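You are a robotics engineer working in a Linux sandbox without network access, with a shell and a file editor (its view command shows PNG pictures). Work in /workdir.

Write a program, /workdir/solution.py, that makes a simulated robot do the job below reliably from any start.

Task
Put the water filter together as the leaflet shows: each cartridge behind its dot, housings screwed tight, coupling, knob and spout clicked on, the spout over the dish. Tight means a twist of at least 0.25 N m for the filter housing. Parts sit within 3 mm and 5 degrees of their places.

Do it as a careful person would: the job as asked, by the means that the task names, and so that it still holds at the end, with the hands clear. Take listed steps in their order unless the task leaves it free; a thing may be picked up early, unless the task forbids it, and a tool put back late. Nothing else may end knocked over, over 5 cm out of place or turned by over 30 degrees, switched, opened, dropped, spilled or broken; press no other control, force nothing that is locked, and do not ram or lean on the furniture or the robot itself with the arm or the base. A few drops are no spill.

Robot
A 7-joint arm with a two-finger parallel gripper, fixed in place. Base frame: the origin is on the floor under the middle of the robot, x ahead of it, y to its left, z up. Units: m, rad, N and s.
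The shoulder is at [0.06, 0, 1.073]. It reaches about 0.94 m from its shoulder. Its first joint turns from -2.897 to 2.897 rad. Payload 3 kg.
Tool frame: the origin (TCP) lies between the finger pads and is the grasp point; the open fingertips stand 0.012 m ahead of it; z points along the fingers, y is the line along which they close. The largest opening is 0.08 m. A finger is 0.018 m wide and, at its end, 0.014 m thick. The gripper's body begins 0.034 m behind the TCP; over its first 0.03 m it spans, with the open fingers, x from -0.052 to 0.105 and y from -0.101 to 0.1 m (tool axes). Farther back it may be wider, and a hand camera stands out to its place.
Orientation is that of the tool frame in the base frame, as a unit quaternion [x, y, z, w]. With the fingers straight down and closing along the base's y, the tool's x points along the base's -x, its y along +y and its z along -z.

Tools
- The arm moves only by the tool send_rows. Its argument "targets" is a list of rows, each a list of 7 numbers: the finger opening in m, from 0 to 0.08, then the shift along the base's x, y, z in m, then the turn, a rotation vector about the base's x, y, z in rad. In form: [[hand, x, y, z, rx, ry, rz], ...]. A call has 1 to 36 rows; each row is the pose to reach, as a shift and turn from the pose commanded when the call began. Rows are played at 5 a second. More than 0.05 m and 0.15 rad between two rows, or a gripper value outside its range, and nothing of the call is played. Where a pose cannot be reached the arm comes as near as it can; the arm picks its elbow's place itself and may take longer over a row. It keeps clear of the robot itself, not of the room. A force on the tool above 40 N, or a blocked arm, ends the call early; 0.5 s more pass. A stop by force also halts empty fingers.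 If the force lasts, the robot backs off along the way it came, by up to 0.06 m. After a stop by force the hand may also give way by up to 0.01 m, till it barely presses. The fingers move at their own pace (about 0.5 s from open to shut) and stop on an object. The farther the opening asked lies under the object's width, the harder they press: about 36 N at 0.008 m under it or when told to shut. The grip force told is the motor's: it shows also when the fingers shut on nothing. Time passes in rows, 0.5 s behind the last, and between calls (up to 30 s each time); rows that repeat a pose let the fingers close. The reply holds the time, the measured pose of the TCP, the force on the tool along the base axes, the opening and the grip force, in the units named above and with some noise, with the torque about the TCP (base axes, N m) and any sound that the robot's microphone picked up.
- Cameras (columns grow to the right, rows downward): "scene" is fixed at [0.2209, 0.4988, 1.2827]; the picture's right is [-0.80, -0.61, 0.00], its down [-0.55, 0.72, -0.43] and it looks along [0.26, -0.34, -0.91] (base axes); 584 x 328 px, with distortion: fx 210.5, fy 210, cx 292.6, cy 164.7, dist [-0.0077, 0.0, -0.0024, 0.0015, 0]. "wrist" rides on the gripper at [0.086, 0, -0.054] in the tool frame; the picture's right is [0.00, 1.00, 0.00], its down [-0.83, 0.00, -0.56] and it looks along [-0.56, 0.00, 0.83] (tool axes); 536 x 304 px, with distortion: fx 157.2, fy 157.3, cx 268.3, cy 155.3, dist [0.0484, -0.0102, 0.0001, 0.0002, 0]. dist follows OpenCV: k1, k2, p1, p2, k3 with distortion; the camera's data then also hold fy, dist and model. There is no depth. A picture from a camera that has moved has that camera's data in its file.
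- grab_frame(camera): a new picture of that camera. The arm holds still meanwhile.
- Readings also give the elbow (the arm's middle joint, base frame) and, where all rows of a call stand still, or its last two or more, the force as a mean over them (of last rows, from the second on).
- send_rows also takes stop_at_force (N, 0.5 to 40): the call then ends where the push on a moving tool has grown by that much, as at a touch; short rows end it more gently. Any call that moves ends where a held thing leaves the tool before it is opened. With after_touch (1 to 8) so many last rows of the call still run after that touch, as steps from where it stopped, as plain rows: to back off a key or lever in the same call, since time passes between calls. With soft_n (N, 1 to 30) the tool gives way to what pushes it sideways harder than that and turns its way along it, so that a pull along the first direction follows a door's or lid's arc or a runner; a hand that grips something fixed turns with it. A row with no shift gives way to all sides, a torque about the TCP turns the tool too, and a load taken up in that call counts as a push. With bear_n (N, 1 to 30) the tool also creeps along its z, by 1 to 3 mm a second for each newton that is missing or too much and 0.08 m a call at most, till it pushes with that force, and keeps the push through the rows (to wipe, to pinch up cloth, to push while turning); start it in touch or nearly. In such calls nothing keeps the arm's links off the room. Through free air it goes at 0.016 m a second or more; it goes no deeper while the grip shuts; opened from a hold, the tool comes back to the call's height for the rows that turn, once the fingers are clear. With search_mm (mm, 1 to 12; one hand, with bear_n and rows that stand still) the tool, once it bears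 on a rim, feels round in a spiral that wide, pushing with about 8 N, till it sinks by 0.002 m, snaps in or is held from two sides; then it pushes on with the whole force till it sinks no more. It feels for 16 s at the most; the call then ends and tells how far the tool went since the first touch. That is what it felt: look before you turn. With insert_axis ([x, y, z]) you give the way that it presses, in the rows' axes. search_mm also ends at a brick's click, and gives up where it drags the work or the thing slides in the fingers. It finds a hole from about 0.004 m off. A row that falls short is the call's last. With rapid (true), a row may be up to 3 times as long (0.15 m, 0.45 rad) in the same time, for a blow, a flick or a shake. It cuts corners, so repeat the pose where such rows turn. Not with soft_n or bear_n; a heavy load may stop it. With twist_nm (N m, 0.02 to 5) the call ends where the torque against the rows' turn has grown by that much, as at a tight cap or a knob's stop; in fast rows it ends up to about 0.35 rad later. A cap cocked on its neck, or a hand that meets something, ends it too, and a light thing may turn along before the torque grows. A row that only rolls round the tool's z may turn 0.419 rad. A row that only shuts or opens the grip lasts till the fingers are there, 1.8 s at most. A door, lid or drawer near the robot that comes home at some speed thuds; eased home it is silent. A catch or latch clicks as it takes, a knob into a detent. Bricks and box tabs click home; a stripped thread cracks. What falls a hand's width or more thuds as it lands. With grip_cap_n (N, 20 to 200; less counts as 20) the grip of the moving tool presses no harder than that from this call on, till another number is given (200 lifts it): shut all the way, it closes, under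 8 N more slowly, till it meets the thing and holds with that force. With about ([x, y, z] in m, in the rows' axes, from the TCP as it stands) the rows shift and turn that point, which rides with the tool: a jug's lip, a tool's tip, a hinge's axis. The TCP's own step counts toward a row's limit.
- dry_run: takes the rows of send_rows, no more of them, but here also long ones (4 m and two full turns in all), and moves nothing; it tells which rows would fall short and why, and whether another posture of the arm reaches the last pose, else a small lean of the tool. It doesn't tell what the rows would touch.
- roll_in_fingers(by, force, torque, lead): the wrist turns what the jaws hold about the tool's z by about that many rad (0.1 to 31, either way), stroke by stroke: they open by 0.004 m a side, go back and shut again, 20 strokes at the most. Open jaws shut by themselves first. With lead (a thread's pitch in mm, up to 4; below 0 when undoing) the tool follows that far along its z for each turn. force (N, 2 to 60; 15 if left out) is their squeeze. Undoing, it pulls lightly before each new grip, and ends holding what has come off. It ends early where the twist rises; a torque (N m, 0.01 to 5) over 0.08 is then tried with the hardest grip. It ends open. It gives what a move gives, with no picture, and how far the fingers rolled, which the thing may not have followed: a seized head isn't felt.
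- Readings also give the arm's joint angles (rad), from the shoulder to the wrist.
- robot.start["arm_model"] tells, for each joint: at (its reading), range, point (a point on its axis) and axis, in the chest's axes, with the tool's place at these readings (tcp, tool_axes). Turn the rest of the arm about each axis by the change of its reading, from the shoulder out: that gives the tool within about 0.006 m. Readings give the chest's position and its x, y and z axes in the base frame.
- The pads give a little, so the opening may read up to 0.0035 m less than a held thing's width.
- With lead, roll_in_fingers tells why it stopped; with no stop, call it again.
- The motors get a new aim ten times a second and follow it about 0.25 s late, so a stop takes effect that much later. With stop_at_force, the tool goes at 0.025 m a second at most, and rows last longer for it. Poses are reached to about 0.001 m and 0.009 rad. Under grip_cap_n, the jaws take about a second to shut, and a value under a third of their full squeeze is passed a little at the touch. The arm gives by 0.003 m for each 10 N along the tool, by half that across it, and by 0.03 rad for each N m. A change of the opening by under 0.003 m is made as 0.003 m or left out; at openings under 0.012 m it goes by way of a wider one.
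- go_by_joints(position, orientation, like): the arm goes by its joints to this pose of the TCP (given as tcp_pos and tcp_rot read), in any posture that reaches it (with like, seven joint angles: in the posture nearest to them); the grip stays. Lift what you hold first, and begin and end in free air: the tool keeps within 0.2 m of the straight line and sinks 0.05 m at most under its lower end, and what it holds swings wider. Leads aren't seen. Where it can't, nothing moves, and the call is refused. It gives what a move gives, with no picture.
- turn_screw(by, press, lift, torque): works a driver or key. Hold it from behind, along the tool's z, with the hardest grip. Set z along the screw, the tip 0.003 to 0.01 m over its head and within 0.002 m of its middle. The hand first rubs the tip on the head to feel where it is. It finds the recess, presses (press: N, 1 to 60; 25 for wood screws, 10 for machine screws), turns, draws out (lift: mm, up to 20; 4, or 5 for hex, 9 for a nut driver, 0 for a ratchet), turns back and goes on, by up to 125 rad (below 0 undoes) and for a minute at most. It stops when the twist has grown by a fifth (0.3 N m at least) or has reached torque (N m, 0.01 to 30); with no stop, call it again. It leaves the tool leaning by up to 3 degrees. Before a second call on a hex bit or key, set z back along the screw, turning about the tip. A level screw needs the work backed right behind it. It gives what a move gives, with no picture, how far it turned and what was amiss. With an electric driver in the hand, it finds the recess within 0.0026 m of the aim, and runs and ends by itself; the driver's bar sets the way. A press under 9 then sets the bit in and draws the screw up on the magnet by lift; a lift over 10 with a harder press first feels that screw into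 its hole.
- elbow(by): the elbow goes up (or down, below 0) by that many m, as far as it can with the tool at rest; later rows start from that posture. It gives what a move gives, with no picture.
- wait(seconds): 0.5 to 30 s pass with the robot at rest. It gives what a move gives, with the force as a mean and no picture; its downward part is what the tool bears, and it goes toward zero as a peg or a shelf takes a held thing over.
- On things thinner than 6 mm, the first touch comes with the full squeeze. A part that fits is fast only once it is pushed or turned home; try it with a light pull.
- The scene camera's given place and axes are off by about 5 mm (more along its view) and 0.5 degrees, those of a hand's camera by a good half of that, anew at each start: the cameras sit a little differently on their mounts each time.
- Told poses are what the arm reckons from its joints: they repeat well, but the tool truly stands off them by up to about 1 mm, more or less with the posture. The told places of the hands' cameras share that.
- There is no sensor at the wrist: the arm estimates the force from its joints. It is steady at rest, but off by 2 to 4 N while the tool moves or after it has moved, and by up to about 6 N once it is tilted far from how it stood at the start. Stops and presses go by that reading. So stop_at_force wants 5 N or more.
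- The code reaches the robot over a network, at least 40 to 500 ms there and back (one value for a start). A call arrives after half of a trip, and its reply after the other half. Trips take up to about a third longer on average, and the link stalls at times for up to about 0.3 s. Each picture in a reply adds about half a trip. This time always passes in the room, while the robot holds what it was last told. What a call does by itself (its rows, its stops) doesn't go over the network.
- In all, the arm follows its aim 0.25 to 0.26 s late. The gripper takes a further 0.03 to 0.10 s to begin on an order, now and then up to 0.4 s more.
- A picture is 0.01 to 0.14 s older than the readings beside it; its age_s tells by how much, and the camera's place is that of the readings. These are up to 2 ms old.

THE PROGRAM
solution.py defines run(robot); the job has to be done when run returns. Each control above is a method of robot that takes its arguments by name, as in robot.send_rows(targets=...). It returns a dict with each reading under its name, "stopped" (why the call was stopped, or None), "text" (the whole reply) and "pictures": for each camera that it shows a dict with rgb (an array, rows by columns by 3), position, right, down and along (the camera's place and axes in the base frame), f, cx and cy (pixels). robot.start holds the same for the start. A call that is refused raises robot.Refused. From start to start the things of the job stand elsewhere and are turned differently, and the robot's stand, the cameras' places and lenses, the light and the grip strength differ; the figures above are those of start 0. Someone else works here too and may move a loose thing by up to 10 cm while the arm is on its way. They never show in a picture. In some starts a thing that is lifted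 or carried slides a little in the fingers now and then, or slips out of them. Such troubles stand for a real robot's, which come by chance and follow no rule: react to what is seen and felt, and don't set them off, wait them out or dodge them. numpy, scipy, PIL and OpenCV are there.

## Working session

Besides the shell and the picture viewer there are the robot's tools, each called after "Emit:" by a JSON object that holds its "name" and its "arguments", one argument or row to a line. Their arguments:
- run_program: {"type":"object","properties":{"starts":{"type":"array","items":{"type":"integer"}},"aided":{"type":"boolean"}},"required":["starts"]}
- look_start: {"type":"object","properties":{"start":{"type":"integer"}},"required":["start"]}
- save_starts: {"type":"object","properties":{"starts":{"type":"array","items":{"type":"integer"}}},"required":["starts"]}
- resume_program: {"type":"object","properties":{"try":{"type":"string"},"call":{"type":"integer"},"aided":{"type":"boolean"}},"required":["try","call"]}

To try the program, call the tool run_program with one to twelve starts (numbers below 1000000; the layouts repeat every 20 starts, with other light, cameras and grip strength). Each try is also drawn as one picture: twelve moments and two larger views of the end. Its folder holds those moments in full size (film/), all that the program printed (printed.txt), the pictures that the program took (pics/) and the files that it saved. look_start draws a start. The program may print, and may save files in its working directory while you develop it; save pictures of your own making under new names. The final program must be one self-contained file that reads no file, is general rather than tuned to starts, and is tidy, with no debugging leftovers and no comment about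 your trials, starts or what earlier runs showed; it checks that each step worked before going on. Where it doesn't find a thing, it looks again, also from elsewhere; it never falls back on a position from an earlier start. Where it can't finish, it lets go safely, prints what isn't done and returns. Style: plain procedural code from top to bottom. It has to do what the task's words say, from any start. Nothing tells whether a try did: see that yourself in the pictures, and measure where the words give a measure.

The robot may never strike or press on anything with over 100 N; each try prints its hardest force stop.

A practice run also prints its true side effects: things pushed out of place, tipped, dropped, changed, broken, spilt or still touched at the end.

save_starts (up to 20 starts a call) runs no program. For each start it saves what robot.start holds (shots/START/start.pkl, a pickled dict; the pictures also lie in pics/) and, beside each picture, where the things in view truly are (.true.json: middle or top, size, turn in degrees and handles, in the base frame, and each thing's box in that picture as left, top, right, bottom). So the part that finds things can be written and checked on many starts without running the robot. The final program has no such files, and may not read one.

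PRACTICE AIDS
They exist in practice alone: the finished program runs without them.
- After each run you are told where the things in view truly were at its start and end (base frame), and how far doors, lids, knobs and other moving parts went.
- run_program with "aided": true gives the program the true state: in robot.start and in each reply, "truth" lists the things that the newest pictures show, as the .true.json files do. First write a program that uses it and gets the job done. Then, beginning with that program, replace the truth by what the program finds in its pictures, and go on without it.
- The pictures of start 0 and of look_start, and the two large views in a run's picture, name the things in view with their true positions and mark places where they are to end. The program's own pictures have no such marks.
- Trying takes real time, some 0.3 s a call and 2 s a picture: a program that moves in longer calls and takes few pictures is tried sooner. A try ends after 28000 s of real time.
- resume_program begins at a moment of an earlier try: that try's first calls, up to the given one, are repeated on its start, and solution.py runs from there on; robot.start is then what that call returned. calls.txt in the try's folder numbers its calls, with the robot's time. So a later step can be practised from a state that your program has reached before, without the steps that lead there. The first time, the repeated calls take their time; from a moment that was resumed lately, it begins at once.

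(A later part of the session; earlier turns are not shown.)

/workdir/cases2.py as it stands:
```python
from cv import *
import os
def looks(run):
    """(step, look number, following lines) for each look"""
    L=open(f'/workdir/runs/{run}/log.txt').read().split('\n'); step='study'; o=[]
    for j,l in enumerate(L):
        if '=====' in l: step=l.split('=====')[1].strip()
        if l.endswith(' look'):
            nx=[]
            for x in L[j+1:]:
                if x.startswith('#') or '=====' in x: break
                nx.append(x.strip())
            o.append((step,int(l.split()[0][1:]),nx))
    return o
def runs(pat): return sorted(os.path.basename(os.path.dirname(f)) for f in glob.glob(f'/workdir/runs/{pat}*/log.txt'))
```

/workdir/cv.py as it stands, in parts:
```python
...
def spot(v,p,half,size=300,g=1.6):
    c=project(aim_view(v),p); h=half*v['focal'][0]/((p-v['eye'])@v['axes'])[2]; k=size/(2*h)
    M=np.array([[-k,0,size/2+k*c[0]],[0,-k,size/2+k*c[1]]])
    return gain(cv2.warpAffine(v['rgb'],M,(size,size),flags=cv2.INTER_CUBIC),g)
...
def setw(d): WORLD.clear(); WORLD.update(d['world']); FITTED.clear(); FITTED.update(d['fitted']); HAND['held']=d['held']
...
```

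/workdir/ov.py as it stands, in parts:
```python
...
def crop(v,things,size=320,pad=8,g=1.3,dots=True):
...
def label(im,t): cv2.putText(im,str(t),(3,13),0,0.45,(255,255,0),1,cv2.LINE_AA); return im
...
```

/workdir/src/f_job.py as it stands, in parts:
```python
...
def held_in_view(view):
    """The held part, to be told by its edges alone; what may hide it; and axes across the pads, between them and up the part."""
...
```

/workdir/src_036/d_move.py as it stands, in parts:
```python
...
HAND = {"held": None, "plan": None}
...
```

```bash
cd /workdir && grep -n -A3 '"grille"' src/b_shapes.py | head -20; cat > t.py <<'E'
from cases2 import *
ims=[]
for run in ('040_start41','040_start45'):
    L=[(n,nx) for st,n,nx in looks(run) if st=='grille']
    sel=[(n,nx) for n,nx in L if any(x.startswith(('grip','over seat')) for x in nx)]
    sel+=[(n,nx) for n,nx in L if any(x.startswith('miss') for x in nx)][-1:]
    for n,nx in sorted(sel):
        v,d=V(run,n); setw(d)
        tr=[x for x in d['truth'] or [] if 'grille' in x['name']]
        print(run,n,tr[0] if tr else None)
        if tr: ims.append(label(spot(v,np.array(tr[0]['centre']),0.036,400),f"{run[4:]} {n} tilt {tr[0]['tilt']}"))
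run='040_start58'
L=[(n,nx) for st,n,nx in looks(run) if st=='knob' and any(x.startswith(('grip','held')) for x in nx)]
for (n,nx),(m,_) in list(zip(L,L[1:]))[:7]:
    v,d=V(run,n); setw(V(run,m)[1]) ; 
    if HAND['held'] is None: continue
    t=held_in_view(v)[0]
    ims.append(label(crop(v,[t],size=400,pad=25),f'knob {n} {nx[0][:4]}'))
out(ims[:16],4)
E
python t.py | cut -c1-330
```

```text
38:    "grille": {"tubes": [(0, 0, 3, 8, 24, 0, 1.4, "t"), (0, 0, 1, 3, 23.8, 0, 0, "b"), (0, 0, 7.9, 8, 2, 0, 0, "t")]},
39-    "knob": {"tubes": [(0, 0, 2, 24, 16, 0, 2.3, "ts"), (0, 0, 0, 2, 15.7, 5.2, 0, "bu")]},
40-    "coupling": {"tubes": [(0, 0, 0, 21.5, 9.9, 0, 1, "bs"), (0, 0, 22.1, 27.8, 7.3, 3, 0, "tib")]},
41-    "seal": {"tubes": [(0, 0, 0, 4, 26.9, 22.9, 0, "")], "wires": [(loop(circle(24.9, 44)) + 2 * UP, 2.5)]},
--
55:PAINT = {"dish": ("dark", circle(22, 8) + 14 * UP), "grille": ("holes", np.vstack([np.zeros((6, 3)), circle(9.3, 19), circle(18, 29)]) + 8 * UP),
56-         "knob": ("teal", circle(9, 8) + 24 * UP), "coupling": ("bluer", circle(5.5, 8) + 27 * UP),
57-         "seal": ("red", circle(24.9, 24) + 2 * UP), "cap": ("blue", circle(9, 8) + 18 * UP),
58-         "sediment": CARTRIDGE_TOP, "carbon": CARTRIDGE_TOP, "ceramic": CARTRIDGE_TOP,
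--
68:LAYOUT = {"small tray": {"dish": (-15, 60, 0), "grille": (-15, -60, 8), "knob": (63, -75, 0), "coupling": (63, 75, 0),
69-                         "cap 1": (-91, 70, 0), "cap 2": (-91, 0, 0), "cap 3": (-91, -70, 0), "spout": (104, 0, 1)},
70-          "big tray": {"seal 1": (-85, 85, 8), "seal 2": (-85, 0, 8), "seal 3": (-85, -85, 8),
71-                       "carbon": (-5, 80, 0), "ceramic": (-5, 0, 0), "sediment": (-5, -80, 0),
040_start41 147 {'name': 'drip grille', 'centre': [0.356, -0.247, 0.736], 'size': [0.048, 0.048, 0.008], 'yaw': 0.0, 'tilt': 0, 'foot_top_z': [0.732, 0.74]}
040_start41 209 {'name': 'drip grille', 'centre': [0.381, -0.179, 0.728], 'size': [0.048, 0.048, 0.008], 'yaw': -99.0, 'tilt': 180, 'foot_top_z': [0.724, 0.732]}
040_start41 218 {'name': 'drip grille', 'centre': [0.424, 0.025, 0.757], 'size': [0.048, 0.048, 0.008], 'yaw': -79.0, 'tilt': 180, 'foot_top_z': [0.753, 0.761]}
040_start41 235 {'name': 'drip grille', 'centre': [0.425, 0.025, 0.746], 'size': [0.048, 0.048, 0.008], 'yaw': -79.0, 'tilt': 180, 'foot_top_z': [0.742, 0.75]}
040_start45 147 {'name': 'drip grille', 'centre': [0.342, -0.264, 0.736], 'size': [0.048, 0.048, 0.008], 'yaw': 5.0, 'tilt': 0, 'foot_top_z': [0.732, 0.74]}
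040_start45 233 {'name': 'drip grille', 'centre': [0.419, -0.274, 0.728], 'size': [0.048, 0.048, 0.008], 'yaw': -173.0, 'tilt': 180, 'foot_top_z': [0.724, 0.732]}
040_start45 242 {'name': 'drip grille', 'centre': [0.389, 0.01, 0.757], 'size': [0.048, 0.048, 0.008], 'yaw': -100.0, 'tilt': 180, 'foot_top_z': [0.753, 0.761]}
040_start45 259 {'name': 'drip grille', 'centre': [0.39, 0.01, 0.746], 'size': [0.048, 0.048, 0.008], 'yaw': -100.0, 'tilt': 180, 'foot_top_z': [0.742, 0.75]}
```

View /workdir/v/a.png

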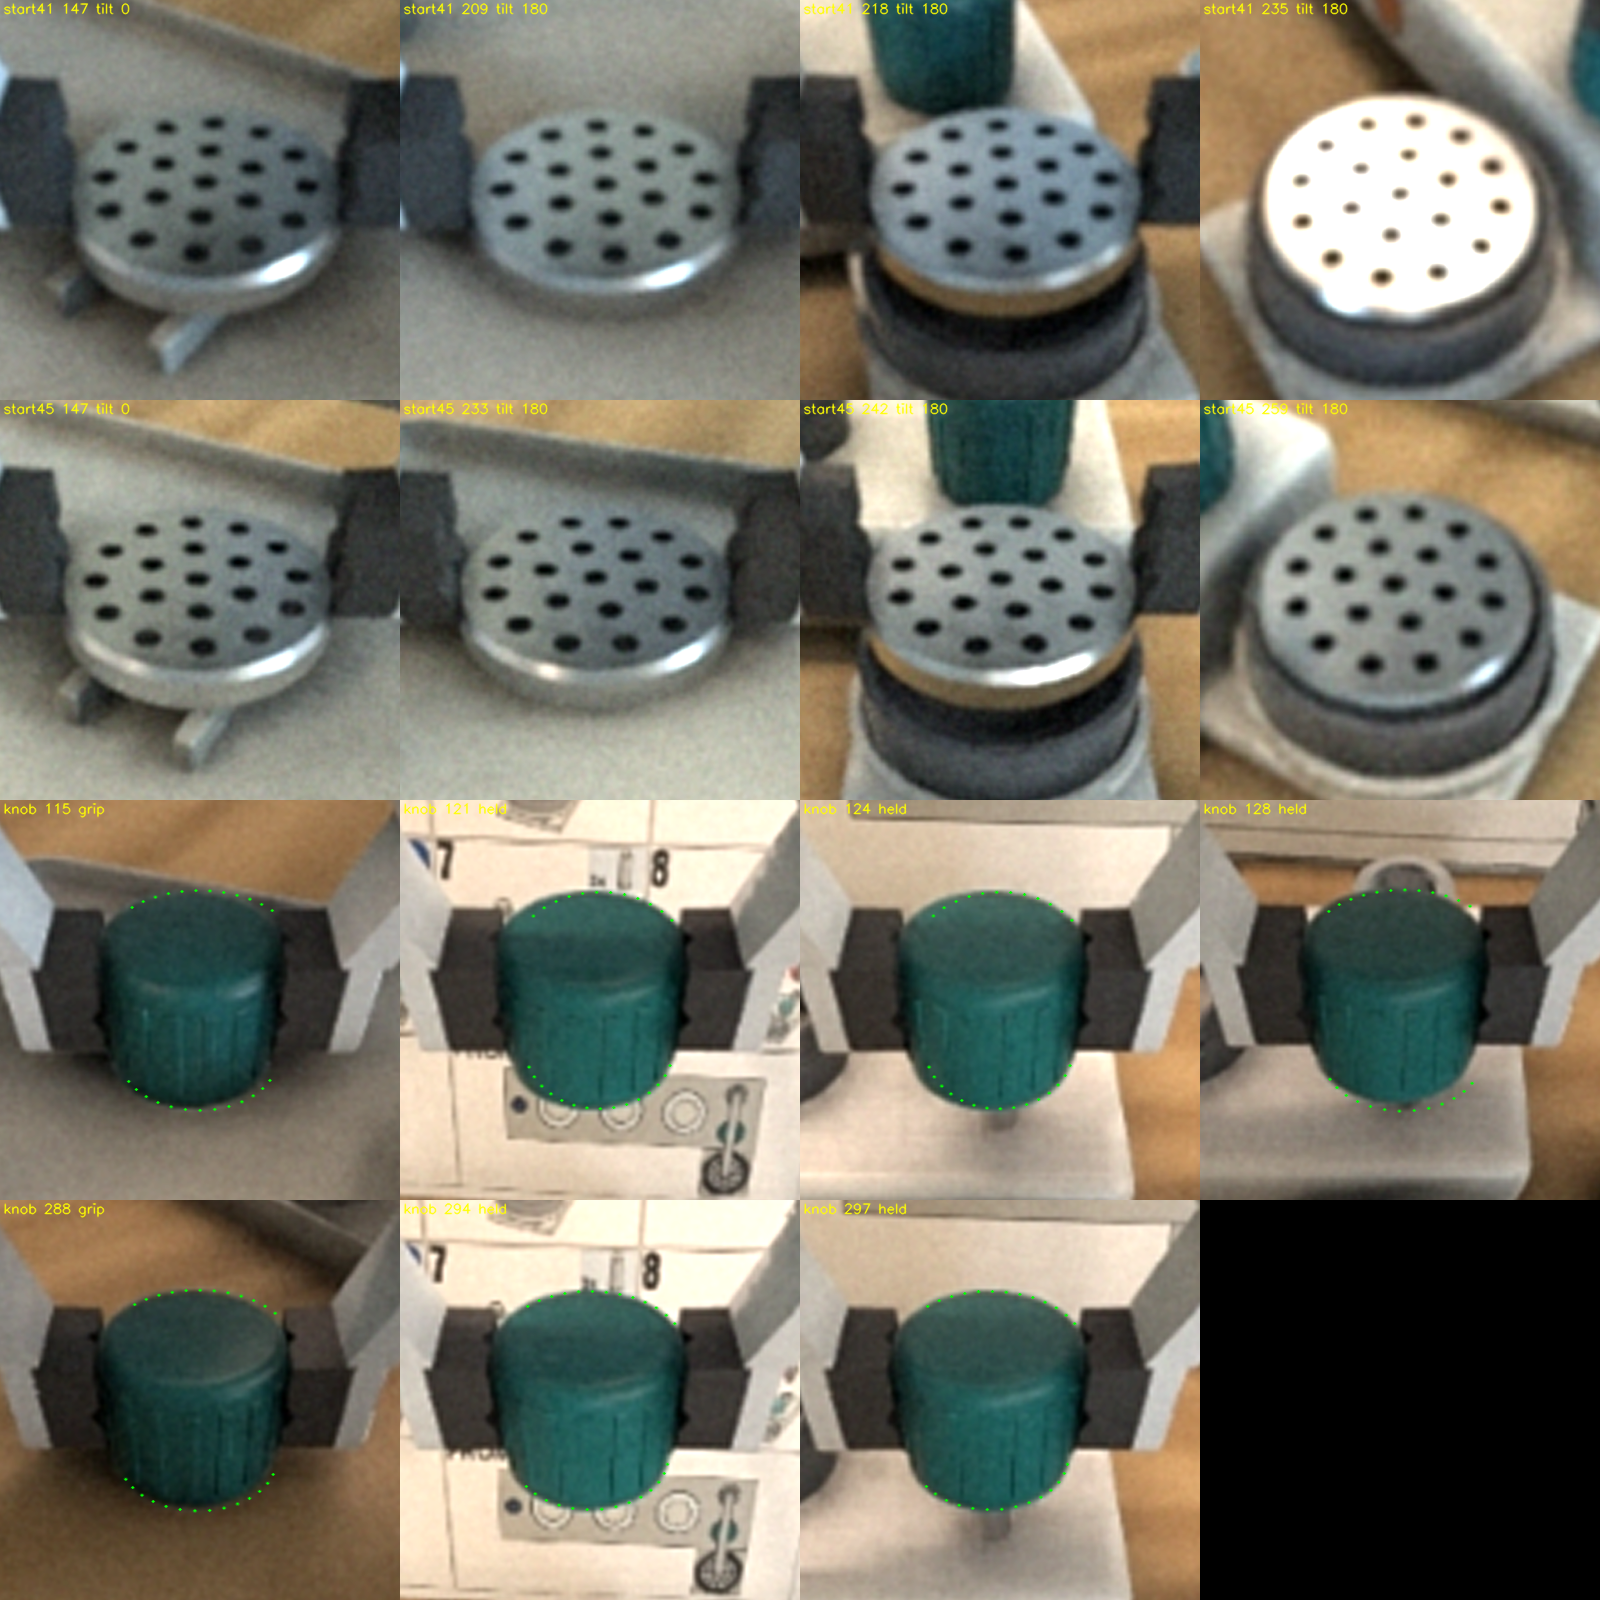

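```bash
cd /workdir && ls && wc -l src/*.py && cat final.py build.sh
```

```text
__pycache__
body.py
build.sh
bundle.pkl
bundle.py
cases.py
cases2.py
consts.py
cv.py
dv.py
ed.py
exp1.py
exp2.py
exp_drop.py
exp_grille.py
exp_spout.py
fd.py
fd_far0.pkl
fd_far1.pkl
fd_near0.pkl
fd_near1.pkl
final.py
fit0.py
fitshape.py
hx.py
lg.sh
lib0.py
o0.txt
o1.txt
ov.py
pics
pv.py
q.pkl
q2.pkl
rf.py
rs.sh
rt.py
runs
shots
sm.sh
solution.py
solution_037.py
src
src_026
src_029
src_031
src_032
src_034
src_036
start0
t.py
t1.py
t10.py
t11.py
t2.py
t3.py
t4.py
t5.py
t6.py
t7.py
t8.py
t9.py
tools.py
un.py
v
   207 src/a_arm.py
   196 src/b_shapes.py
   309 src/c_vision.py
   239 src/d_move.py
   395 src/e_track.py
   881 src/f_job.py
    52 src/z_dev.py
  2279 total
"""Builds the final solution.py from src/, without the development aids."""
import ast, glob, re, sys
text = "".join(open(f).read() for f in sorted(glob.glob("src/[a-f]_*.py")))
lines = [l for l in text.split("\n") if not re.match(r"\s*(debug\(|robot = Spy\(|steps = dev_steps\()", l) and not l.rstrip().endswith("# dev")]
text = "\n".join(lines)
tree = ast.parse(text)
for word in ("debug", "Spy", "truth", "DEV"):
    assert word not in text, word
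for f in ast.walk(tree):
    if isinstance(f, ast.FunctionDef):
        stored = {n.id for n in ast.walk(f) if isinstance(n, ast.Name) and isinstance(n.ctx, ast.Store)} | {a.arg for a in f.args.args}
        loaded = {n.id for n in ast.walk(f) if isinstance(n, ast.Name) and isinstance(n.ctx, ast.Load)}
        if stored - loaded - {"_"}: print("unused in", f.name, stored - loaded - {"_"})
loaded = {n.id for n in ast.walk(tree) if isinstance(n, ast.Name) and isinstance(n.ctx, ast.Load)}
for n in tree.body:
    names = [n.name] if isinstance(n, (ast.FunctionDef, ast.ClassDef)) else [t.id for a in getattr(n, "targets", []) for t in ast.walk(a) if isinstance(t, ast.Name)]
    for name in names:
        if name not in loaded and name != "run": print("unused global", name)
open(sys.argv[1] if len(sys.argv) > 1 else "solution.py", "w").write(text)
print(len(lines), "lines; longest", max(map(len, lines)))
#!/bin/bash
cd /workdir; cat src/[a-f]_*.py src/z_dev.py $1 > solution.py; python -m py_compile solution.py
```

```bash
cd /workdir && cat src/f_job.py
```

```text
# ---------------------------------------------------------------- taking a part

# For each kind (mm): the height of the grip over its foot, its width there, the opening for taking and for leaving it,
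# how high it is held over its seat before it goes in, its top, and the push (N) that seats it.
CARTRIDGE_GRIP = (73, 36, 56, 56, 22, 102, 12)
GRIPS = {"dish": (22, 56, 76, 68, 13, 18, 12), "grille": (16.5, 48, 68, 60, 11, 8, 12), "knob": (19, 32, 52, 46, 21, 24, 30),
         "coupling": (19, 19, 42, 36, 23, 28, 30), "seal": (12, 4, 22, 36, 19.5, 4, 0), "cap": (17.5, 28, 44, 44, 18, 18, 20),
         "housing": (128, 36, 56, 54, 113, 133, 0), "spout": (147, 12, 40, 36, 30, 174, 30),
         "sediment": CARTRIDGE_GRIP, "carbon": CARTRIDGE_GRIP, "ceramic": CARTRIDGE_GRIP}
SEAL_WALL = 0.024
NECK_TOP = 0.017
SOCKET_TOP = 0.016
# Where a lying part can be gripped, the best first (mm): how far from its foot, and its width there.
CARTRIDGE_HANDLES = [(75, 36), (61, 36), (47, 36)]
HANDLES = {"dish": [(12, 56)], "grille": [(8, 48)], "knob": [(12, 32)], "coupling": [(12, 19)], "cap": [(9, 28)], "seal": [(2, 4)],
           "housing": [(126, 36), (92, 53), (65, 53)], "spout": [(128, 12), (105, 12), (80, 12)],
           "sediment": CARTRIDGE_HANDLES, "carbon": CARTRIDGE_HANDLES, "ceramic": CARTRIDGE_HANDLES}
# From this cost on, the hand comes too near to something.
CRAMPED = 6
YAWS = np.arange(-12, 12) * math.pi / 12
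SPARE_SPOTS = [(0.19, -0.08), (0.19, 0), (0.19, 0.08), (0.08, 0.19), (0, 0.19)]
BLOCKED = []
SET_ASIDE = set()


def grip_of(kind):
    keys = ("height", "width", "take", "leave", "hover", "top")
    return dict(zip(keys, np.array(GRIPS[kind][:6]) * MM), push=GRIPS[kind][6])


def hidden_share(things, eyes, others):
    """How much of each thing's outline the others hide from the eye that goes with it."""
    shares = []
    for thing, eye in zip(things, eyes):
        points = outline(thing, eye)[0][::4]
        shares.append(np.any([covered(points, eye, other, 1.0) for other in others] + [np.zeros(len(points))], 0).mean())
    return np.array(shares)


def standing_grips(thing):
    """The ways to grip a standing part: the tool's yaw and lean, the TCP's place from the part's foot, and a cost."""
    kind, height, bearing = thing["kind"], grip_of(thing["kind"])["height"], bearing_of(thing["pos"])
    if kind == "spout":
        tip_lean = math.asin(thing["rot"][2, 0])
        return [(yaw_of(thing) + math.pi + spin, lean - tip_lean, height * thing["rot"][:, 2], 4 * abs(spin) + 3 * lean)
                for spin in (0, 0.12, -0.12, 0.25, -0.25) for lean in (0, 0.15, 0.3)]
    if kind == "seal":
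        raised = thing["pos"][2] > floor_at(thing["pos"][None])[0] + 0.004
        sides = yaw_of(WORLD["big tray"]) + np.array([1, -1]) * math.pi / 2 if raised else YAWS
        return [(yaw, 0, SEAL_WALL * heading(side) + height * UP, 0.3 * abs(wrap(yaw - bearing)))
                for side in sides for yaw in (side + math.pi / 2, side - math.pi / 2)]
    return [(bearing + yaw, lean, (height + 0.005 * abs(lean)) * UP, 0.03 * yaw ** 2 + 4 * abs(lean))
            for yaw in YAWS for lean in (0, -0.2, 0.2, -0.4, 0.4, -0.55, -0.7)]


def ways_down(held):
    """The tool's leans at which the held part can be let go so that it comes to stand, or to lie if it was overturned.
    With each go the TCP's height over the floor and a cost."""
    kind, axis = held["kind"], held["rot"][:, 2]
    upright = 0.0 if kind == "seal" else math.atan2(-axis[0], -axis[2])
    leans = np.r_[upright, np.arange(-1.6, 1.01, 0.1)]
    rots, tilts, balls = np.array([tool_down(0, lean) for lean in leans]), np.abs(wrap(leans - upright)), cloud_of(held)
    touch = (balls[:, 3] - rots[:, 2] @ balls[:, :3].T).max(1)
    heights = np.max([touch, depth_of(HAND_BOXES, rots) + 0.009, depth_of(finger_boxes(0.08), rots)], 0)
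    if kind in TALL or kind == "seal":
        good = (tilts == 0) & (heights < touch + 0.003)
    elif kind in ("dish", "grille"):
        good = tilts < 1.25
    else:
        good = (tilts < 0.5) | ((tilt_of(held["home"]) > 2.3) & (np.abs(tilts - LYING) < 0.3))
    costs = 3 * tilts + 100 * (heights - touch) + 0.5 * leans ** 2
    good &= (leans > -1.61) & (leans < 1.01) & (heights < touch + 0.045)
    return sorted(np.c_[leans, heights, costs][good].tolist(), key=lambda way: way[2])[:3]


def fallen_grips(thing, along):
    """The ways to grip a fallen part so that it can be turned upright between the fingers' line; a seal goes by its high side."""
    kind, axis = thing["kind"], thing["rot"][:, 2]
    facing = math.atan2(axis[1], axis[0])
    if kind == "seal":
        return [(side + across, 0, thing["rot"] @ (SEAL_WALL * unit(heading(side) @ thing["rot"] * [1, 1, 0])) + 0.0115 * UP, abs(spin))
                for spin in (0, 0.3, -0.3, 0.6, -0.6, 1, -1) for side in [facing + math.pi + spin] for across in (LYING, -LYING)]
    handle = place_in(thing, UP * (-0.002 if tilt_of(thing) > 2.3 else along))
    floor, grips = floor_at(handle[None])[0], []
    for yaw in facing + (YAWS[::2] if tilt_of(thing) > 2.9 else np.array([0, math.pi])):
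        for lean in (-0.75, -0.63, -0.5, -0.3, -0.15, 0, 0.15, 0.27, 0.35, 0.42):
            rot = tool_down(yaw, lean)
            sunk = max(0.0, floor + depth_of(finger_boxes(0.08), rot[None])[0] + 0.001 - handle[2]) / math.cos(lean)
            for back in (sunk, 0.008) if sunk < 0.004 else (sunk,):
                tcp = handle - back * rot[:, 2]
                ways = ways_down(dict(make_thing(kind, (thing["pos"] - tcp) @ rot, rot.T @ thing["rot"]), home=thing))
                if ways:
                    own = hand_room(tcp[None], rot[None], cloud_of(thing), HAND_BOXES)[0]
                    blind = kind == "spout" and lean > 0
                    grips.append((yaw, lean, tcp - thing["pos"], ways[0][2] + gap_cost(own + 0.016) + (back > sunk) + 4 * blind))
    return grips


def plan_grips(thing, others, choices, opening):
    """The best of the ways to grip a part; the plan's grip is the TCP's place from the part's foot."""
    grip = grip_of(thing["kind"])
    rots = np.array([tool_down(yaw, lean) for yaw, lean, _, _ in choices])
    grips = np.array([choice[2] for choice in choices])
    goals = thing["pos"] + grips
    rise = max(0.03, grip["top"] + 0.022 - grip["height"]) if stands(thing) else 0.05
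    eyes = goals + rise * UP + rots @ CAMERA["at"]
    near = [other for other in others if other["kind"] in GRIPS and np.linalg.norm((other["pos"] - thing["pos"])[:2]) < 0.14]
    dislike = np.array([choice[3] for choice in choices]) + 3 * hidden_share([thing] * len(eyes), eyes, near)
    failed = sum(((np.linalg.norm(goals - pos, axis=1) < 0.011) & (np.abs(rots[:, :, 1] @ rot[:, 1]) > 0.9) for pos, rot in BLOCKED), 0)
    plan = plan_visit(goals, rots, dislike + 4 * failed, rise, opening, np.vstack([cloud_of(other) for other in others]))
    return dict(plan, grip=grips[plan["choice"]], foot=thing["pos"], opening=opening, tight=plan["cost"] - dislike[plan["choice"]])


def plan_take(thing, others):
    """The best way to take a part. Where room is short, other handles and a narrower opening are tried."""
    grip, plans = grip_of(thing["kind"]), []
    handles = [(0.0, grip["width"])] if stands(thing) else np.array(HANDLES[thing["kind"]]) * MM
    for spare in (grip["take"] - grip["width"], 0.009):
        for along, width in handles:
            choices = standing_grips(thing) if stands(thing) else fallen_grips(thing, along)
            if choices and not any(plan["tight"] < CRAMPED - 1 for plan in plans):
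                plans.append(dict(plan_grips(thing, others, choices, width + spare), width=width))
    if not plans:
        raise Trouble("the part can't be stood up")
    return min(plans, key=lambda plan: plan["cost"])


def drag_out(robot, name):
    """Draw or roll a part that lies too close to something into the open, with the shut fingertips on top of it."""
    thing, cloud = WORLD[name], cloud_without(name)
    balls, axis = cloud_of(thing), thing["rot"][:, 2]
    top = place_in(thing, UP * grip_of(thing["kind"])["top"] * 0.45) if tilt_of(thing) > 1 else middle_of(thing)
    top[2] = (balls[:, 2] + balls[:, 3])[np.linalg.norm((balls[:, :3] - top)[:, :2], axis=1) < 0.04].max()
    walls = cloud[(cloud[:, 2] > lowest_of(thing) + 0.003) & (cloud[:, 2] < top[2] + 0.03)]
    yaws = math.atan2(axis[1], axis[0]) + (YAWS[::6] if abs(axis[2]) < 0.5 else YAWS[::2])
    gaps = np.array([[np.linalg.norm(balls[:, None, :2] + far * heading(yaw)[:2] - walls[:, :2], axis=2).min()
                      for far in (0.008, 0.016, 0.024)] for yaw in yaws])
    outward = 40 * max(0.0, np.linalg.norm(top[:2]) - 0.65) * (1 + np.cos(yaws - bearing_of(top)))
    costs = outward + 300 * (0.04 - np.minimum(gaps[:, 0] + gaps[:, 2], 3 * gaps[:, 1]).clip(max=0.04))
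    choices = [(yaw, spin, cost) for yaw, cost in zip(yaws, costs) for spin in (LYING, -LYING)]
    plan = plan_visit(np.array([top + FINGERTIP * UP - 0.006 * heading(yaw) for yaw, _, _ in choices]),
                      np.array([tool_down(yaw + spin) for yaw, spin, _ in choices]),
                      np.array([cost for _, _, cost in choices]), 0.03, 0.0, cloud)
    debug("DRAG", name, top, round(choices[plan["choice"]][0], 2), np.round(gaps * 1e3))
    go_over(robot, plan, cloud_without())
    set_fingers(robot, 0.0)
    go_down(robot, plan)
    thing["lost"] = "unseen"
    if glide(robot, -0.036 * UP, pace=0.003, rest=2, stop_at_force=6):
        way = heading(choices[plan["choice"]][0])
        glide(robot, 0.036 * way, pace=0.002, rest=3, stop_at_force=20)
        thing["pos"] = thing["pos"] + 0.022 * way
    glide(robot, 0.006 * UP, pace=0.001)


def make_way(robot, name):
    """Make room for the hand at a part: set aside the tall neighbour that is most in the way, or else drag the part out."""
    thing = WORLD[name]
    tall = [other for other in WORLD if other not in (name, *FITTED) and (other, name) not in SET_ASIDE
            and WORLD[other]["kind"] in TALL and stands(WORLD[other])
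            and np.linalg.norm((middle_of(WORLD[other]) - middle_of(thing))[:2]) < 0.17]
    if tall and plan_take(thing, others_than(name, *tall))["tight"] < CRAMPED:
        worst = max(tall, key=lambda other: plan_take(thing, others_than(name, *set(tall) - {other}))["cost"])
        debug("SET ASIDE", worst)
        SET_ASIDE.add((worst, name))
        if worst == "spout":
            swivel_spout(robot)
        else:
            grasp(robot, worst, False)
            lift(robot)
            set_down(robot, middle_of(thing))
    elif not (stands(thing) and thing["kind"] in TALL):
        drag_out(robot, name)


def look_beside(robot, name):
    """Look at the spout across its bend, for only that shows how it leans."""
    thing = WORLD[name]
    yaw = min((yaw_of(thing) + side * 1.4 for side in (1, -1)), key=lambda yaw: abs(wrap(yaw - bearing_of(thing["pos"]))))
    view = look_from(robot, place_in(thing, np.array([-0.04, 0, 0.25])) - 0.06 * heading(yaw), yaw)
    track_part([view], name, 0.012, passing=True)
    return view


def go_to_part(robot, name, may_clear):
    """Bring the open fingers just over the part, wherever it is by then."""
    for attempt in range(9):
        find_lost(robot, name)
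        beside = [look_beside(robot, name)] if name == "spout" and stands(WORLD[name]) else []
        if "lost" in WORLD[name]:
            continue
        cloud = cloud_without(name)
        plan = plan_take(WORLD[name], others_than(name))
        if plan["tight"] > CRAMPED and may_clear and attempt < 4:
            debug("CRAMPED", plan["tight"])
            make_way(robot, name)
            continue
        go_over(robot, plan, cloud_without())
        set_fingers(robot, plan["opening"])
        view = look(robot)
        if well_shown(view, name) and not track_part([view] + beside, name, 0.006, passing=True):
            continue
        track_around(view, plan["goal"], name)
        if np.linalg.norm(WORLD[name]["pos"] - plan["foot"]) > 0.008 or np.abs(cloud_without(name) - cloud).max() > 0.012:
            continue
        go_down(robot, plan)
        if track_part([look(robot)] + beside, name, 0.008) and np.linalg.norm(WORLD[name]["pos"] - plan["foot"]) < 0.012:
            return plan
    raise Trouble(f"the {name} doesn't stay in view")


def grasp(robot, name, may_clear=True):
    plan = go_to_part(robot, name, may_clear)
    thing = WORLD[name]
    kind, grip = thing["kind"], grip_of(thing["kind"])
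    goal = place_in(thing, grip["height"] * UP) if kind == "spout" and stands(thing) else thing["pos"] + plan["grip"]
    for _ in range(2):
        move(robot, np.r_[goal[:2], HAND["pos"][2] - 0.003], plan["rot"], pace=0.008)
    if move(robot, goal, plan["rot"], pace=0.005, rest=2, stop_at_force=10) and HAND["pos"][2] > goal[2] + 0.003:
        thing["lost"] = "unseen"
        BLOCKED.append((goal, plan["rot"]))
        raise Trouble(f"the fingers met something on the way to the {name}")
    set_fingers(robot, 0.0)
    if not max(0.0022, plan["width"] - 0.004) < HAND["width"] < plan["width"] + 0.0025:
        set_fingers(robot, plan["opening"])
        thing["lost"] = "unseen"
        BLOCKED.append((goal, plan["rot"]))
        if kind in TALL and not stands(thing) and middle_of(thing)[2] > TABLE + 0.035:
            MISTAKEN.append(middle_of(thing))
        raise Trouble(f"the fingers didn't close on the {name} as they should")
    pos, rot = (thing["pos"] - HAND["pos"]) @ HAND["rot"], HAND["rot"].T @ thing["rot"]
    axis = unit(rot[:, 2] * [1, 0, 1])
    if kind == "seal":
        pos[1] = math.copysign(SEAL_WALL, pos[1]) if stands(thing) else pos[1]
    elif kind == "spout" and stands(thing):
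        pos[1], rot = 0.0, np.stack([np.cross([0, -1, 0], axis), [0, -1, 0], axis], 1)
    else:
        pos[1], rot = 0.0, turn(np.cross(rot[:, 2], axis)) @ rot
    HAND["held"] = dict(make_thing(kind, pos, rot), name=name, width=HAND["width"], home=WORLD.pop(name))
    if stands(thing):
        measure_grip(look(robot))


def draw_spout(robot):
    """Draw the spout out of its holder. Its plug binds there when it leans, so it is righted first, and a picture
    has to show that the tray stayed down."""
    held, tray = HAND["held"], WORLD["small tray"]
    plug = place_in(held, 0.008 * UP)
    pivot = HAND["pos"] + HAND["rot"] @ plug
    tray["holder"] = pivot - 0.008 * UP
    resting, plain = locate([look(robot)], tray, [])
    for lean in (0.015, 0.04, 0.0):
        axis = unit(UP - lean * tray["rot"][:, 0])
        rot = turn(np.cross((HAND["rot"] @ held["rot"])[:, 2], axis)) @ HAND["rot"]
        move(robot, pivot - rot @ plug, rot, pace=0.003, rest=2)
        glide(robot, 0.02 * axis, pace=0.004, rest=0)
        glide(robot, 0.028 * UP, pace=0.006, rest=2)
        score = locate([look(robot)], resting, [], 0.004)[1]
        debug("tray", round(plain, 2), round(score, 2))
        if score > 0.6 * plain:
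            return
        move(robot, pivot - rot @ plug, rot, pace=0.004, rest=2, stop_at_force=15)
< truncated lines 265-554 >
...gap after pushing on", gap_to(local) * 1e3)
            if gap_to(local) < 0.007:
                return False
        if gap_to(local) < rim:
            if grip["push"] > 15 and not heard:
                heard = push_home(robot, grip["push"])
                debug("gap after push", gap_to(local) * 1e3, heard)
            if heard or kind != "spout":
                return heard
        elif kind == "spout":
            feel_slide(local)
        glide(robot, UP * max(0.005, min(0.026, grip["hover"]) - gap_to(local)), pace=0.004, rest=2)
    raise Trouble("the part doesn't go into its seat")


def leave(robot, local):
    """Open the fingers and draw them up past the part."""
    held, HAND["held"] = HAND["held"], None
    grip = grip_of(held["kind"])
    WORLD[held["name"]] = make_thing(held["kind"], place_in(WORLD["base"], local), WORLD["base"]["rot"])
    if held["kind"] == "seal":
        set_fingers(robot, HAND["width"] + 0.0033)
        set_fingers(robot, HAND["width"] + 0.004)
    else:
        set_fingers(robot, HAND["width"] + 0.0045)
        glide(robot, UP * (0.002 if grip["top"] > 0.05 else 0.008), pace=0.002)
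    set_fingers(robot, grip["leave"])
    glide(robot, UP * max(0.02, grip["top"] + 0.02 - grip["height"]), pace=0.006, rest=2)


def seat_of(name, local):
    return make_thing(WORLD[name]["kind"], place_in(WORLD["base"], local), WORLD["base"]["rot"])


def seal_on_neck(view, seat, others):
    """The pose, level or cocked, in which a seal on its neck explains the most of the red in the view."""
    def red_shown(thing):
        spots = place_in(thing, circle(0.0249, 48) + 0.002 * UP)
        return (sample(view["tints"]["red"], project(view, spots[unhidden(view, spots, others)])) - 0.6).sum()

    guesses = [dict(seat, pos=seat["pos"] + 0.012 * tilt ** 2 * heading(way) + height * UP, rot=turn(tilt * heading(way + math.pi / 2)))
               for tilt in (0, 0.14, 0.28, 0.41) for way in (YAWS[::2] if tilt else [0])
               for height in np.arange(0.025 * tilt, 0.022 - 0.022 * tilt, 0.0015)]
    moves = freedom((0.001, 0.001, 0.002), (0.02, 0.02, 0))
    fits = [fit_thing([view], guess, others, moves) for guess in sorted(guesses, key=red_shown)[-6:] + [seat]]
    return max(fits, key=lambda thing: red_shown(thing) * likeness([view], thing, others))


def find_on_seat(robot, name, local):
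    """How far off its seat a picture shows the part, and how tilted; a part that isn't there at all is lost."""
    view = look(robot)
    track_base(view, 0.004, name)
    others, seat = hiders(view, name), seat_of(name, local)
    if seat["kind"] == "seal":
        thing = seal_on_neck(view, seat, others)
    elif seat["kind"] == "cap":
        thing, _ = locate([view], seat, others, 0.012)
    elif seat["kind"] == "grille":
        seat["pos"] = seat_in_view(view, "grille", local)
        thing, _ = locate([view], seat, others, 0.008)
    else:
        lifts = np.outer(np.arange(-0.002, 0.022, 0.0005), UP)
        thing = dict(seat, pos=seat["pos"] + lifts[shift_scores([view], seat, others, lifts).argmax()])
        thing = fit_thing([view], thing, others, freedom((0.0003, 0.0003, 0.005)))
    score = likeness([view], thing, others)
    debug("over seat", name, np.round((thing["pos"] - seat["pos"]) * 1e3, 1), round(math.degrees(math.acos(min(1, thing["rot"][2, 2])))), round(score, 2))
    if not seen(thing, 1.45 * score):
        WORLD[name]["lost"] = "unseen"
        raise Trouble(f"the {name} isn't on its seat")
    WORLD[name] = thing
    return thing["pos"] - seat["pos"], math.acos(min(1.0, thing["rot"][2, 2]))


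def hover_over(robot, name, goal, yaw, opening):
    """Bring the fingers 0.03 m over the goal, turned as near to yaw, or its opposite, as there is room for."""
    cloud = cloud_without(name, "base")
    now = hand_yaw()
    rots = np.array([tool_down(yaw + spin) for spin in YAWS])
    plan = plan_visit(np.tile(goal, (len(rots), 1)), rots, 2 * np.abs(np.sin(YAWS)) + 0.2 * np.abs(wrap(yaw + YAWS - now)), 0.03, opening, cloud)
    if abs(wrap(yaw + YAWS[plan["choice"]] - now)) > 0.05 or np.linalg.norm(plan["hover"] - HAND["pos"]) > 0.05:
        go_over(robot, plan, cloud_without())
        go_down(robot, plan)
    set_fingers(robot, opening)
    settle(robot, plan["hover"], plan["rot"])
    return plan


def press(robot, name, local, spin=0.0):
    """Push a part home with the fingertips; gives how high it then stands over its seat."""
    kind = WORLD[name]["kind"]
    opening = {"seal": 0.034, "dish": 0.04}.get(kind, 0.0)
    goal = place_in(WORLD["base"], local + (grip_of(kind)["top"] + FINGERTIP) * UP)
    tipped = WORLD[name]["rot"][:2, 2]
    yaw = hand_yaw() + spin
    plan = hover_over(robot, name, goal, math.atan2(tipped[0], -tipped[1]) if np.linalg.norm(tipped) > 0.07 else yaw, opening)
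    if kind == "seal":
        touch_down(robot, 0.02)
        debug("rim", (HAND["pos"][2] - goal[2]) * 1e3 + 4)
        glide(robot, -UP * 0.002, pace=0.001, rest=2)
        set_fingers(robot, 0.048)
    if not touch_down(robot, HAND["pos"][2] - goal[2]) and kind != "housing":
        push_home(robot, 32 if kind in ("seal", "knob", "coupling") or HAND["pos"][2] > goal[2] + 0.0015 else 10)
    gap = HAND["pos"][2] - goal[2]
    debug("pressed", name, gap * 1e3)
    move(robot, plan["hover"], pace=0.008, rest=2)
    set_fingers(robot, 0.06)
    return gap


def straighten(robot, name, local, lean):
    """Push a cap, and the leaning cartridge under it, upright between the fingers."""
    grip = grip_of("cap")
    goal = place_in(WORLD["base"], local + grip["height"] * UP)
    plan = hover_over(robot, name, goal, math.atan2(lean[1], lean[0]) + math.pi / 2, 0.06)
    move(robot, goal, plan["rot"], pace=0.004, rest=2, stop_at_force=10)
    set_fingers(robot, grip["width"] + 0.0008)
    set_fingers(robot, 0.06)
    move(robot, plan["hover"], pace=0.008, rest=2)


def rub_in(robot, name, local):
    """See from the side whether the grille lies in the dish. If it rests on the rim, rub it in with the shut fingertips."""
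    goal = place_in(WORLD["base"], local + (grip_of("grille")["top"] + FINGERTIP) * UP)
    yaw = hand_yaw() + math.pi / 2
    for _ in range(3):
        hover_over(robot, name, goal + 0.01 * UP, yaw, 0.05)
        off, _ = find_on_seat(robot, name, local)
        if np.linalg.norm(off @ HAND["rot"] * [0.5, 1, 0]) < 0.0018:
            return
        set_fingers(robot, 0.0)
        move(robot, goal + off / 2 + 0.005 * UP, pace=0.005, rest=2)
        play(robot, np.zeros((10, 6)), bear_n=6)
        glide(robot, -unit(off) * (np.linalg.norm(off) + 0.001), pace=0.0005, rest=3, bear_n=6)
        glide(robot, 0.02 * UP, pace=0.004)
    raise Trouble(f"the {name} doesn't lie in the dish")


def check_seat(robot, name, local, heard):
    """See that the part sits in its place, and help it there where it doesn't."""
    kind = WORLD[name]["kind"]
    if kind == "spout":
        return
    if kind == "grille":
        rub_in(robot, name, local)
        return
    if kind == "housing":
        if press(robot, name, local) > 0.002:
            raise Trouble(f"the {name} isn't down on its seal")
        return
    for attempt in range(5):
        off, tilt = find_on_seat(robot, name, local)
        if np.linalg.norm(off) < 0.0018 and tilt < 0.06 and (heard or attempt or kind not in ("knob", "coupling", "seal")):
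            return
        if kind == "cap" and attempt:
            straighten(robot, name, local, off)
        elif press(robot, name, local, (attempt > 0) * math.pi / 2) < 0.001 and attempt > 1:
            return
    raise Trouble(f"the {name} doesn't sit in its place")


def grip_crown(robot, name, local):
    """Bring the open fingers, upright, round the crown of a housing that stands on its neck."""
    goal = place_in(WORLD["base"], local + (grip_of("housing")["height"] + 0.005) * UP)
    hover_over(robot, name, goal, bearing_of(goal), grip_of("housing")["leave"])
    move(robot, goal, pace=0.005, rest=2, stop_at_force=10)


def screw_on(robot, name, local):
    """Turn the housing between the fingers down its thread till it is tight, and feel that it is."""
    for call in range(4):
        if call:
            track_base(look(robot), 0.004, name)
            nominal = place_in(WORLD["base"], local + grip_of("housing")["height"] * UP)
            move(robot, np.r_[nominal[:2], min(HAND["pos"][2], nominal[2] + 0.006)], pace=0.003, rest=2)
        note(robot.roll_in_fingers(by=20, force=25, torque=0.42, lead=3), may_stop=True)
        HAND["opening"] = HAND["width"]
        debug("screwed", (HAND["pos"] - place_in(WORLD["base"], local + grip_of("housing")["height"] * UP)) * 1e3)
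        if "rose" in HAND["text"]:
            set_fingers(robot, 0.0)
            rest = HAND["torque"][2]  # dev
            tight = play(robot, np.outer(np.linspace(0.01, 0.25, 25), [0, 0, 0, 0, 0, -1]), twist_nm=0.33)
            debug("twist", HAND["torque"][2] - rest, tight)
            set_fingers(robot, grip_of("housing")["leave"])
            if tight:
                glide(robot, UP * 0.03, pace=0.006, rest=2)
                return
    raise Trouble("the housing doesn't get tight")


def screw_on_again(robot, name, local):
    """Undo a housing that stands on its neck till it is free of its thread, and screw it on anew."""
    grip_crown(robot, name, local)
    note(robot.roll_in_fingers(by=-18, force=40, lead=-3), may_stop=True)
    set_fingers(robot, grip_of("housing")["leave"])
    glide(robot, UP * 0.03, pace=0.006, rest=2)
    track_base(look(robot), 0.004, name)
    grip_crown(robot, name, local)
    screw_on(robot, name, local)


def put(robot, local):
    """Put the held part in at this place on the base; tells of a click."""
    name, kind = HAND["held"]["name"], HAND["held"]["kind"]
    for _ in range(4):
        cloud = cloud_without()
        plan = plan_put(local, cloud)
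        go_over(robot, plan, cloud)
        view = look(robot)
        measure_held(view)
        moved = track_base(view, 0.008)
        track_around(view, plan["goal"])
        if moved < 0.01 and np.abs(cloud_without() - cloud).max() < 0.012:
            break
    height = grip_of(kind)["hover"] + 0.004 * (kind == "seal")
    go_down(robot, dict(plan, hover=place_in(WORLD["base"], local) + height * UP - plan["rot"] @ HAND["held"]["pos"]))
    if kind == "housing":
        line_up(robot, local, grip_of(kind)["hover"])
        if glide(robot, -UP * (gap_to(local) - 0.026), pace=0.006, rest=2, stop_at_force=10):
            raise Trouble("the housing doesn't pass over its cartridge")
    heard = line_up(robot, local, grip_of(kind)["hover"], 0.0006) if kind == "seal" else insert(robot, local)
    if kind == "housing" and HAND["rot"][2, 2] < -0.998:
        HAND["held"], WORLD[name] = None, make_thing(kind, place_in(WORLD["base"], local))
    else:
        leave(robot, local)
        if kind == "housing":
            grip_crown(robot, name, local)
    if kind == "housing":
        screw_on(robot, name, local)
    return heard


def on_seat(name, local):
    """Whether a loose part is in or on its seat, so that it only has to be pushed or screwed home."""
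    if name not in WORLD or name == "spout":
        return False
    off = WORLD[name]["pos"] - place_in(WORLD["base"], local)
    return np.linalg.norm(off[:2]) < 0.007 and abs(off[2]) < 0.024 and tilt_of(WORLD[name]) < (0.45 if "seal" in name else 0.1)


def fit_part(robot, name, local):
    """Fit a part at this place on the base and see that it sits there; after trouble, go on from how things then are."""
    nudged = False
    for attempt in range(6):
        debug("=====", name)
        try:
            if HAND["held"] and (attempt == 3 or HAND["held"]["name"] != name):
                set_down(robot)
            if not HAND["held"]:
                if name not in WORLD:
                    return
                find_lost(robot, name)
            heard = False
            if "housing" in name and on_seat(name, local):
                screw_on_again(robot, name, local)
            elif on_seat(name, local) and not nudged:
                nudged = True
            else:
                nudged = False
                take(robot, name)
                heard = put(robot, local)
            check_seat(robot, name, local, heard)
            FITTED[name] = local
            set_base(WORLD["base"])
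            return
        except (Trouble, ValueError, robot.Refused) as trouble:
            print(f"{name}: {trouble}")
            debug("TROUBLE", trouble)


def get_to_know(robot):
    """Find all the things and read the dots; gives the steps in the leaflet's order, each a part and its place on the base."""
    WORLD.clear()
    far_views = survey(robot)
    necks = read_dots(study_base(robot, far_views))
    study_tray(robot, "big tray", far_views)
    study_tray(robot, "small tray", far_views)
    steps = [("dish", SEAT), ("knob", STEM), ("coupling", NIPPLE), ("grille", SEAT + 0.014 * UP)]
    steps += [(f"seal {i + 1}", neck) for i, neck in enumerate(NECKS)]
    steps += [(name, NECKS[necks[name]]) for name in CARTRIDGES]
    steps += [(f"cap {i + 1}", neck + 0.092 * UP) for i, neck in enumerate(NECKS)]
    steps += [(f"housing {i + 1}", neck + 0.0035 * UP) for i, neck in enumerate(NECKS[::-1])]
    return steps + [("spout", SOCKET)]


def make_room(robot):
    """Where the spout is in the way of the hand, turn it aside."""
    if max(plan_take(WORLD[name], others_than(name, "dish", "grille"))["cost"] for name in ("dish", "cap 1", "cap 2")) > 3:
        debug("===== swivel")
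        swivel_spout(robot)


def put_down(robot):
    """Bring what is still in the fingers down where it is, till it touches, and let go."""
    if HAND["held"]:
        touch_down(robot, lowest_of(held_in_world(HAND["held"], HAND["pos"], HAND["rot"])) - TABLE)
        let_go(robot)


def try_to(action, robot, tries):
    for _ in range(tries):
        try:
            return action(robot)
        except (Trouble, ValueError, robot.Refused) as trouble:
            print(f"Trouble: {trouble}")
            debug("TROUBLE", trouble)


def run(robot):
    robot = Spy(robot)
    learn_arm(robot.start)
    learn_camera(robot.start)
    note(robot.start)
    HAND["opening"] = 0.08
    steps = try_to(get_to_know, robot, 3)
    if not steps:
        print("Nothing is done: the things weren't found.")
        return
    steps = dev_steps(steps, robot)
    try_to(make_room, robot, 1)
    for i, (name, local) in enumerate(steps):
        if all(other in FITTED for other, place in steps[:i] if np.allclose(place[:2], local[:2])):
            fit_part(robot, name, local)
    if HAND["held"]:
        try_to(set_down, robot, 1)
    try_to(put_down, robot, 2)
    try_to(go_clear, robot, 2)
    missing = [name for name, _ in steps if name not in FITTED]
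    print("Not done: " + ", ".join(missing) if missing else "The water filter is put together.")
```

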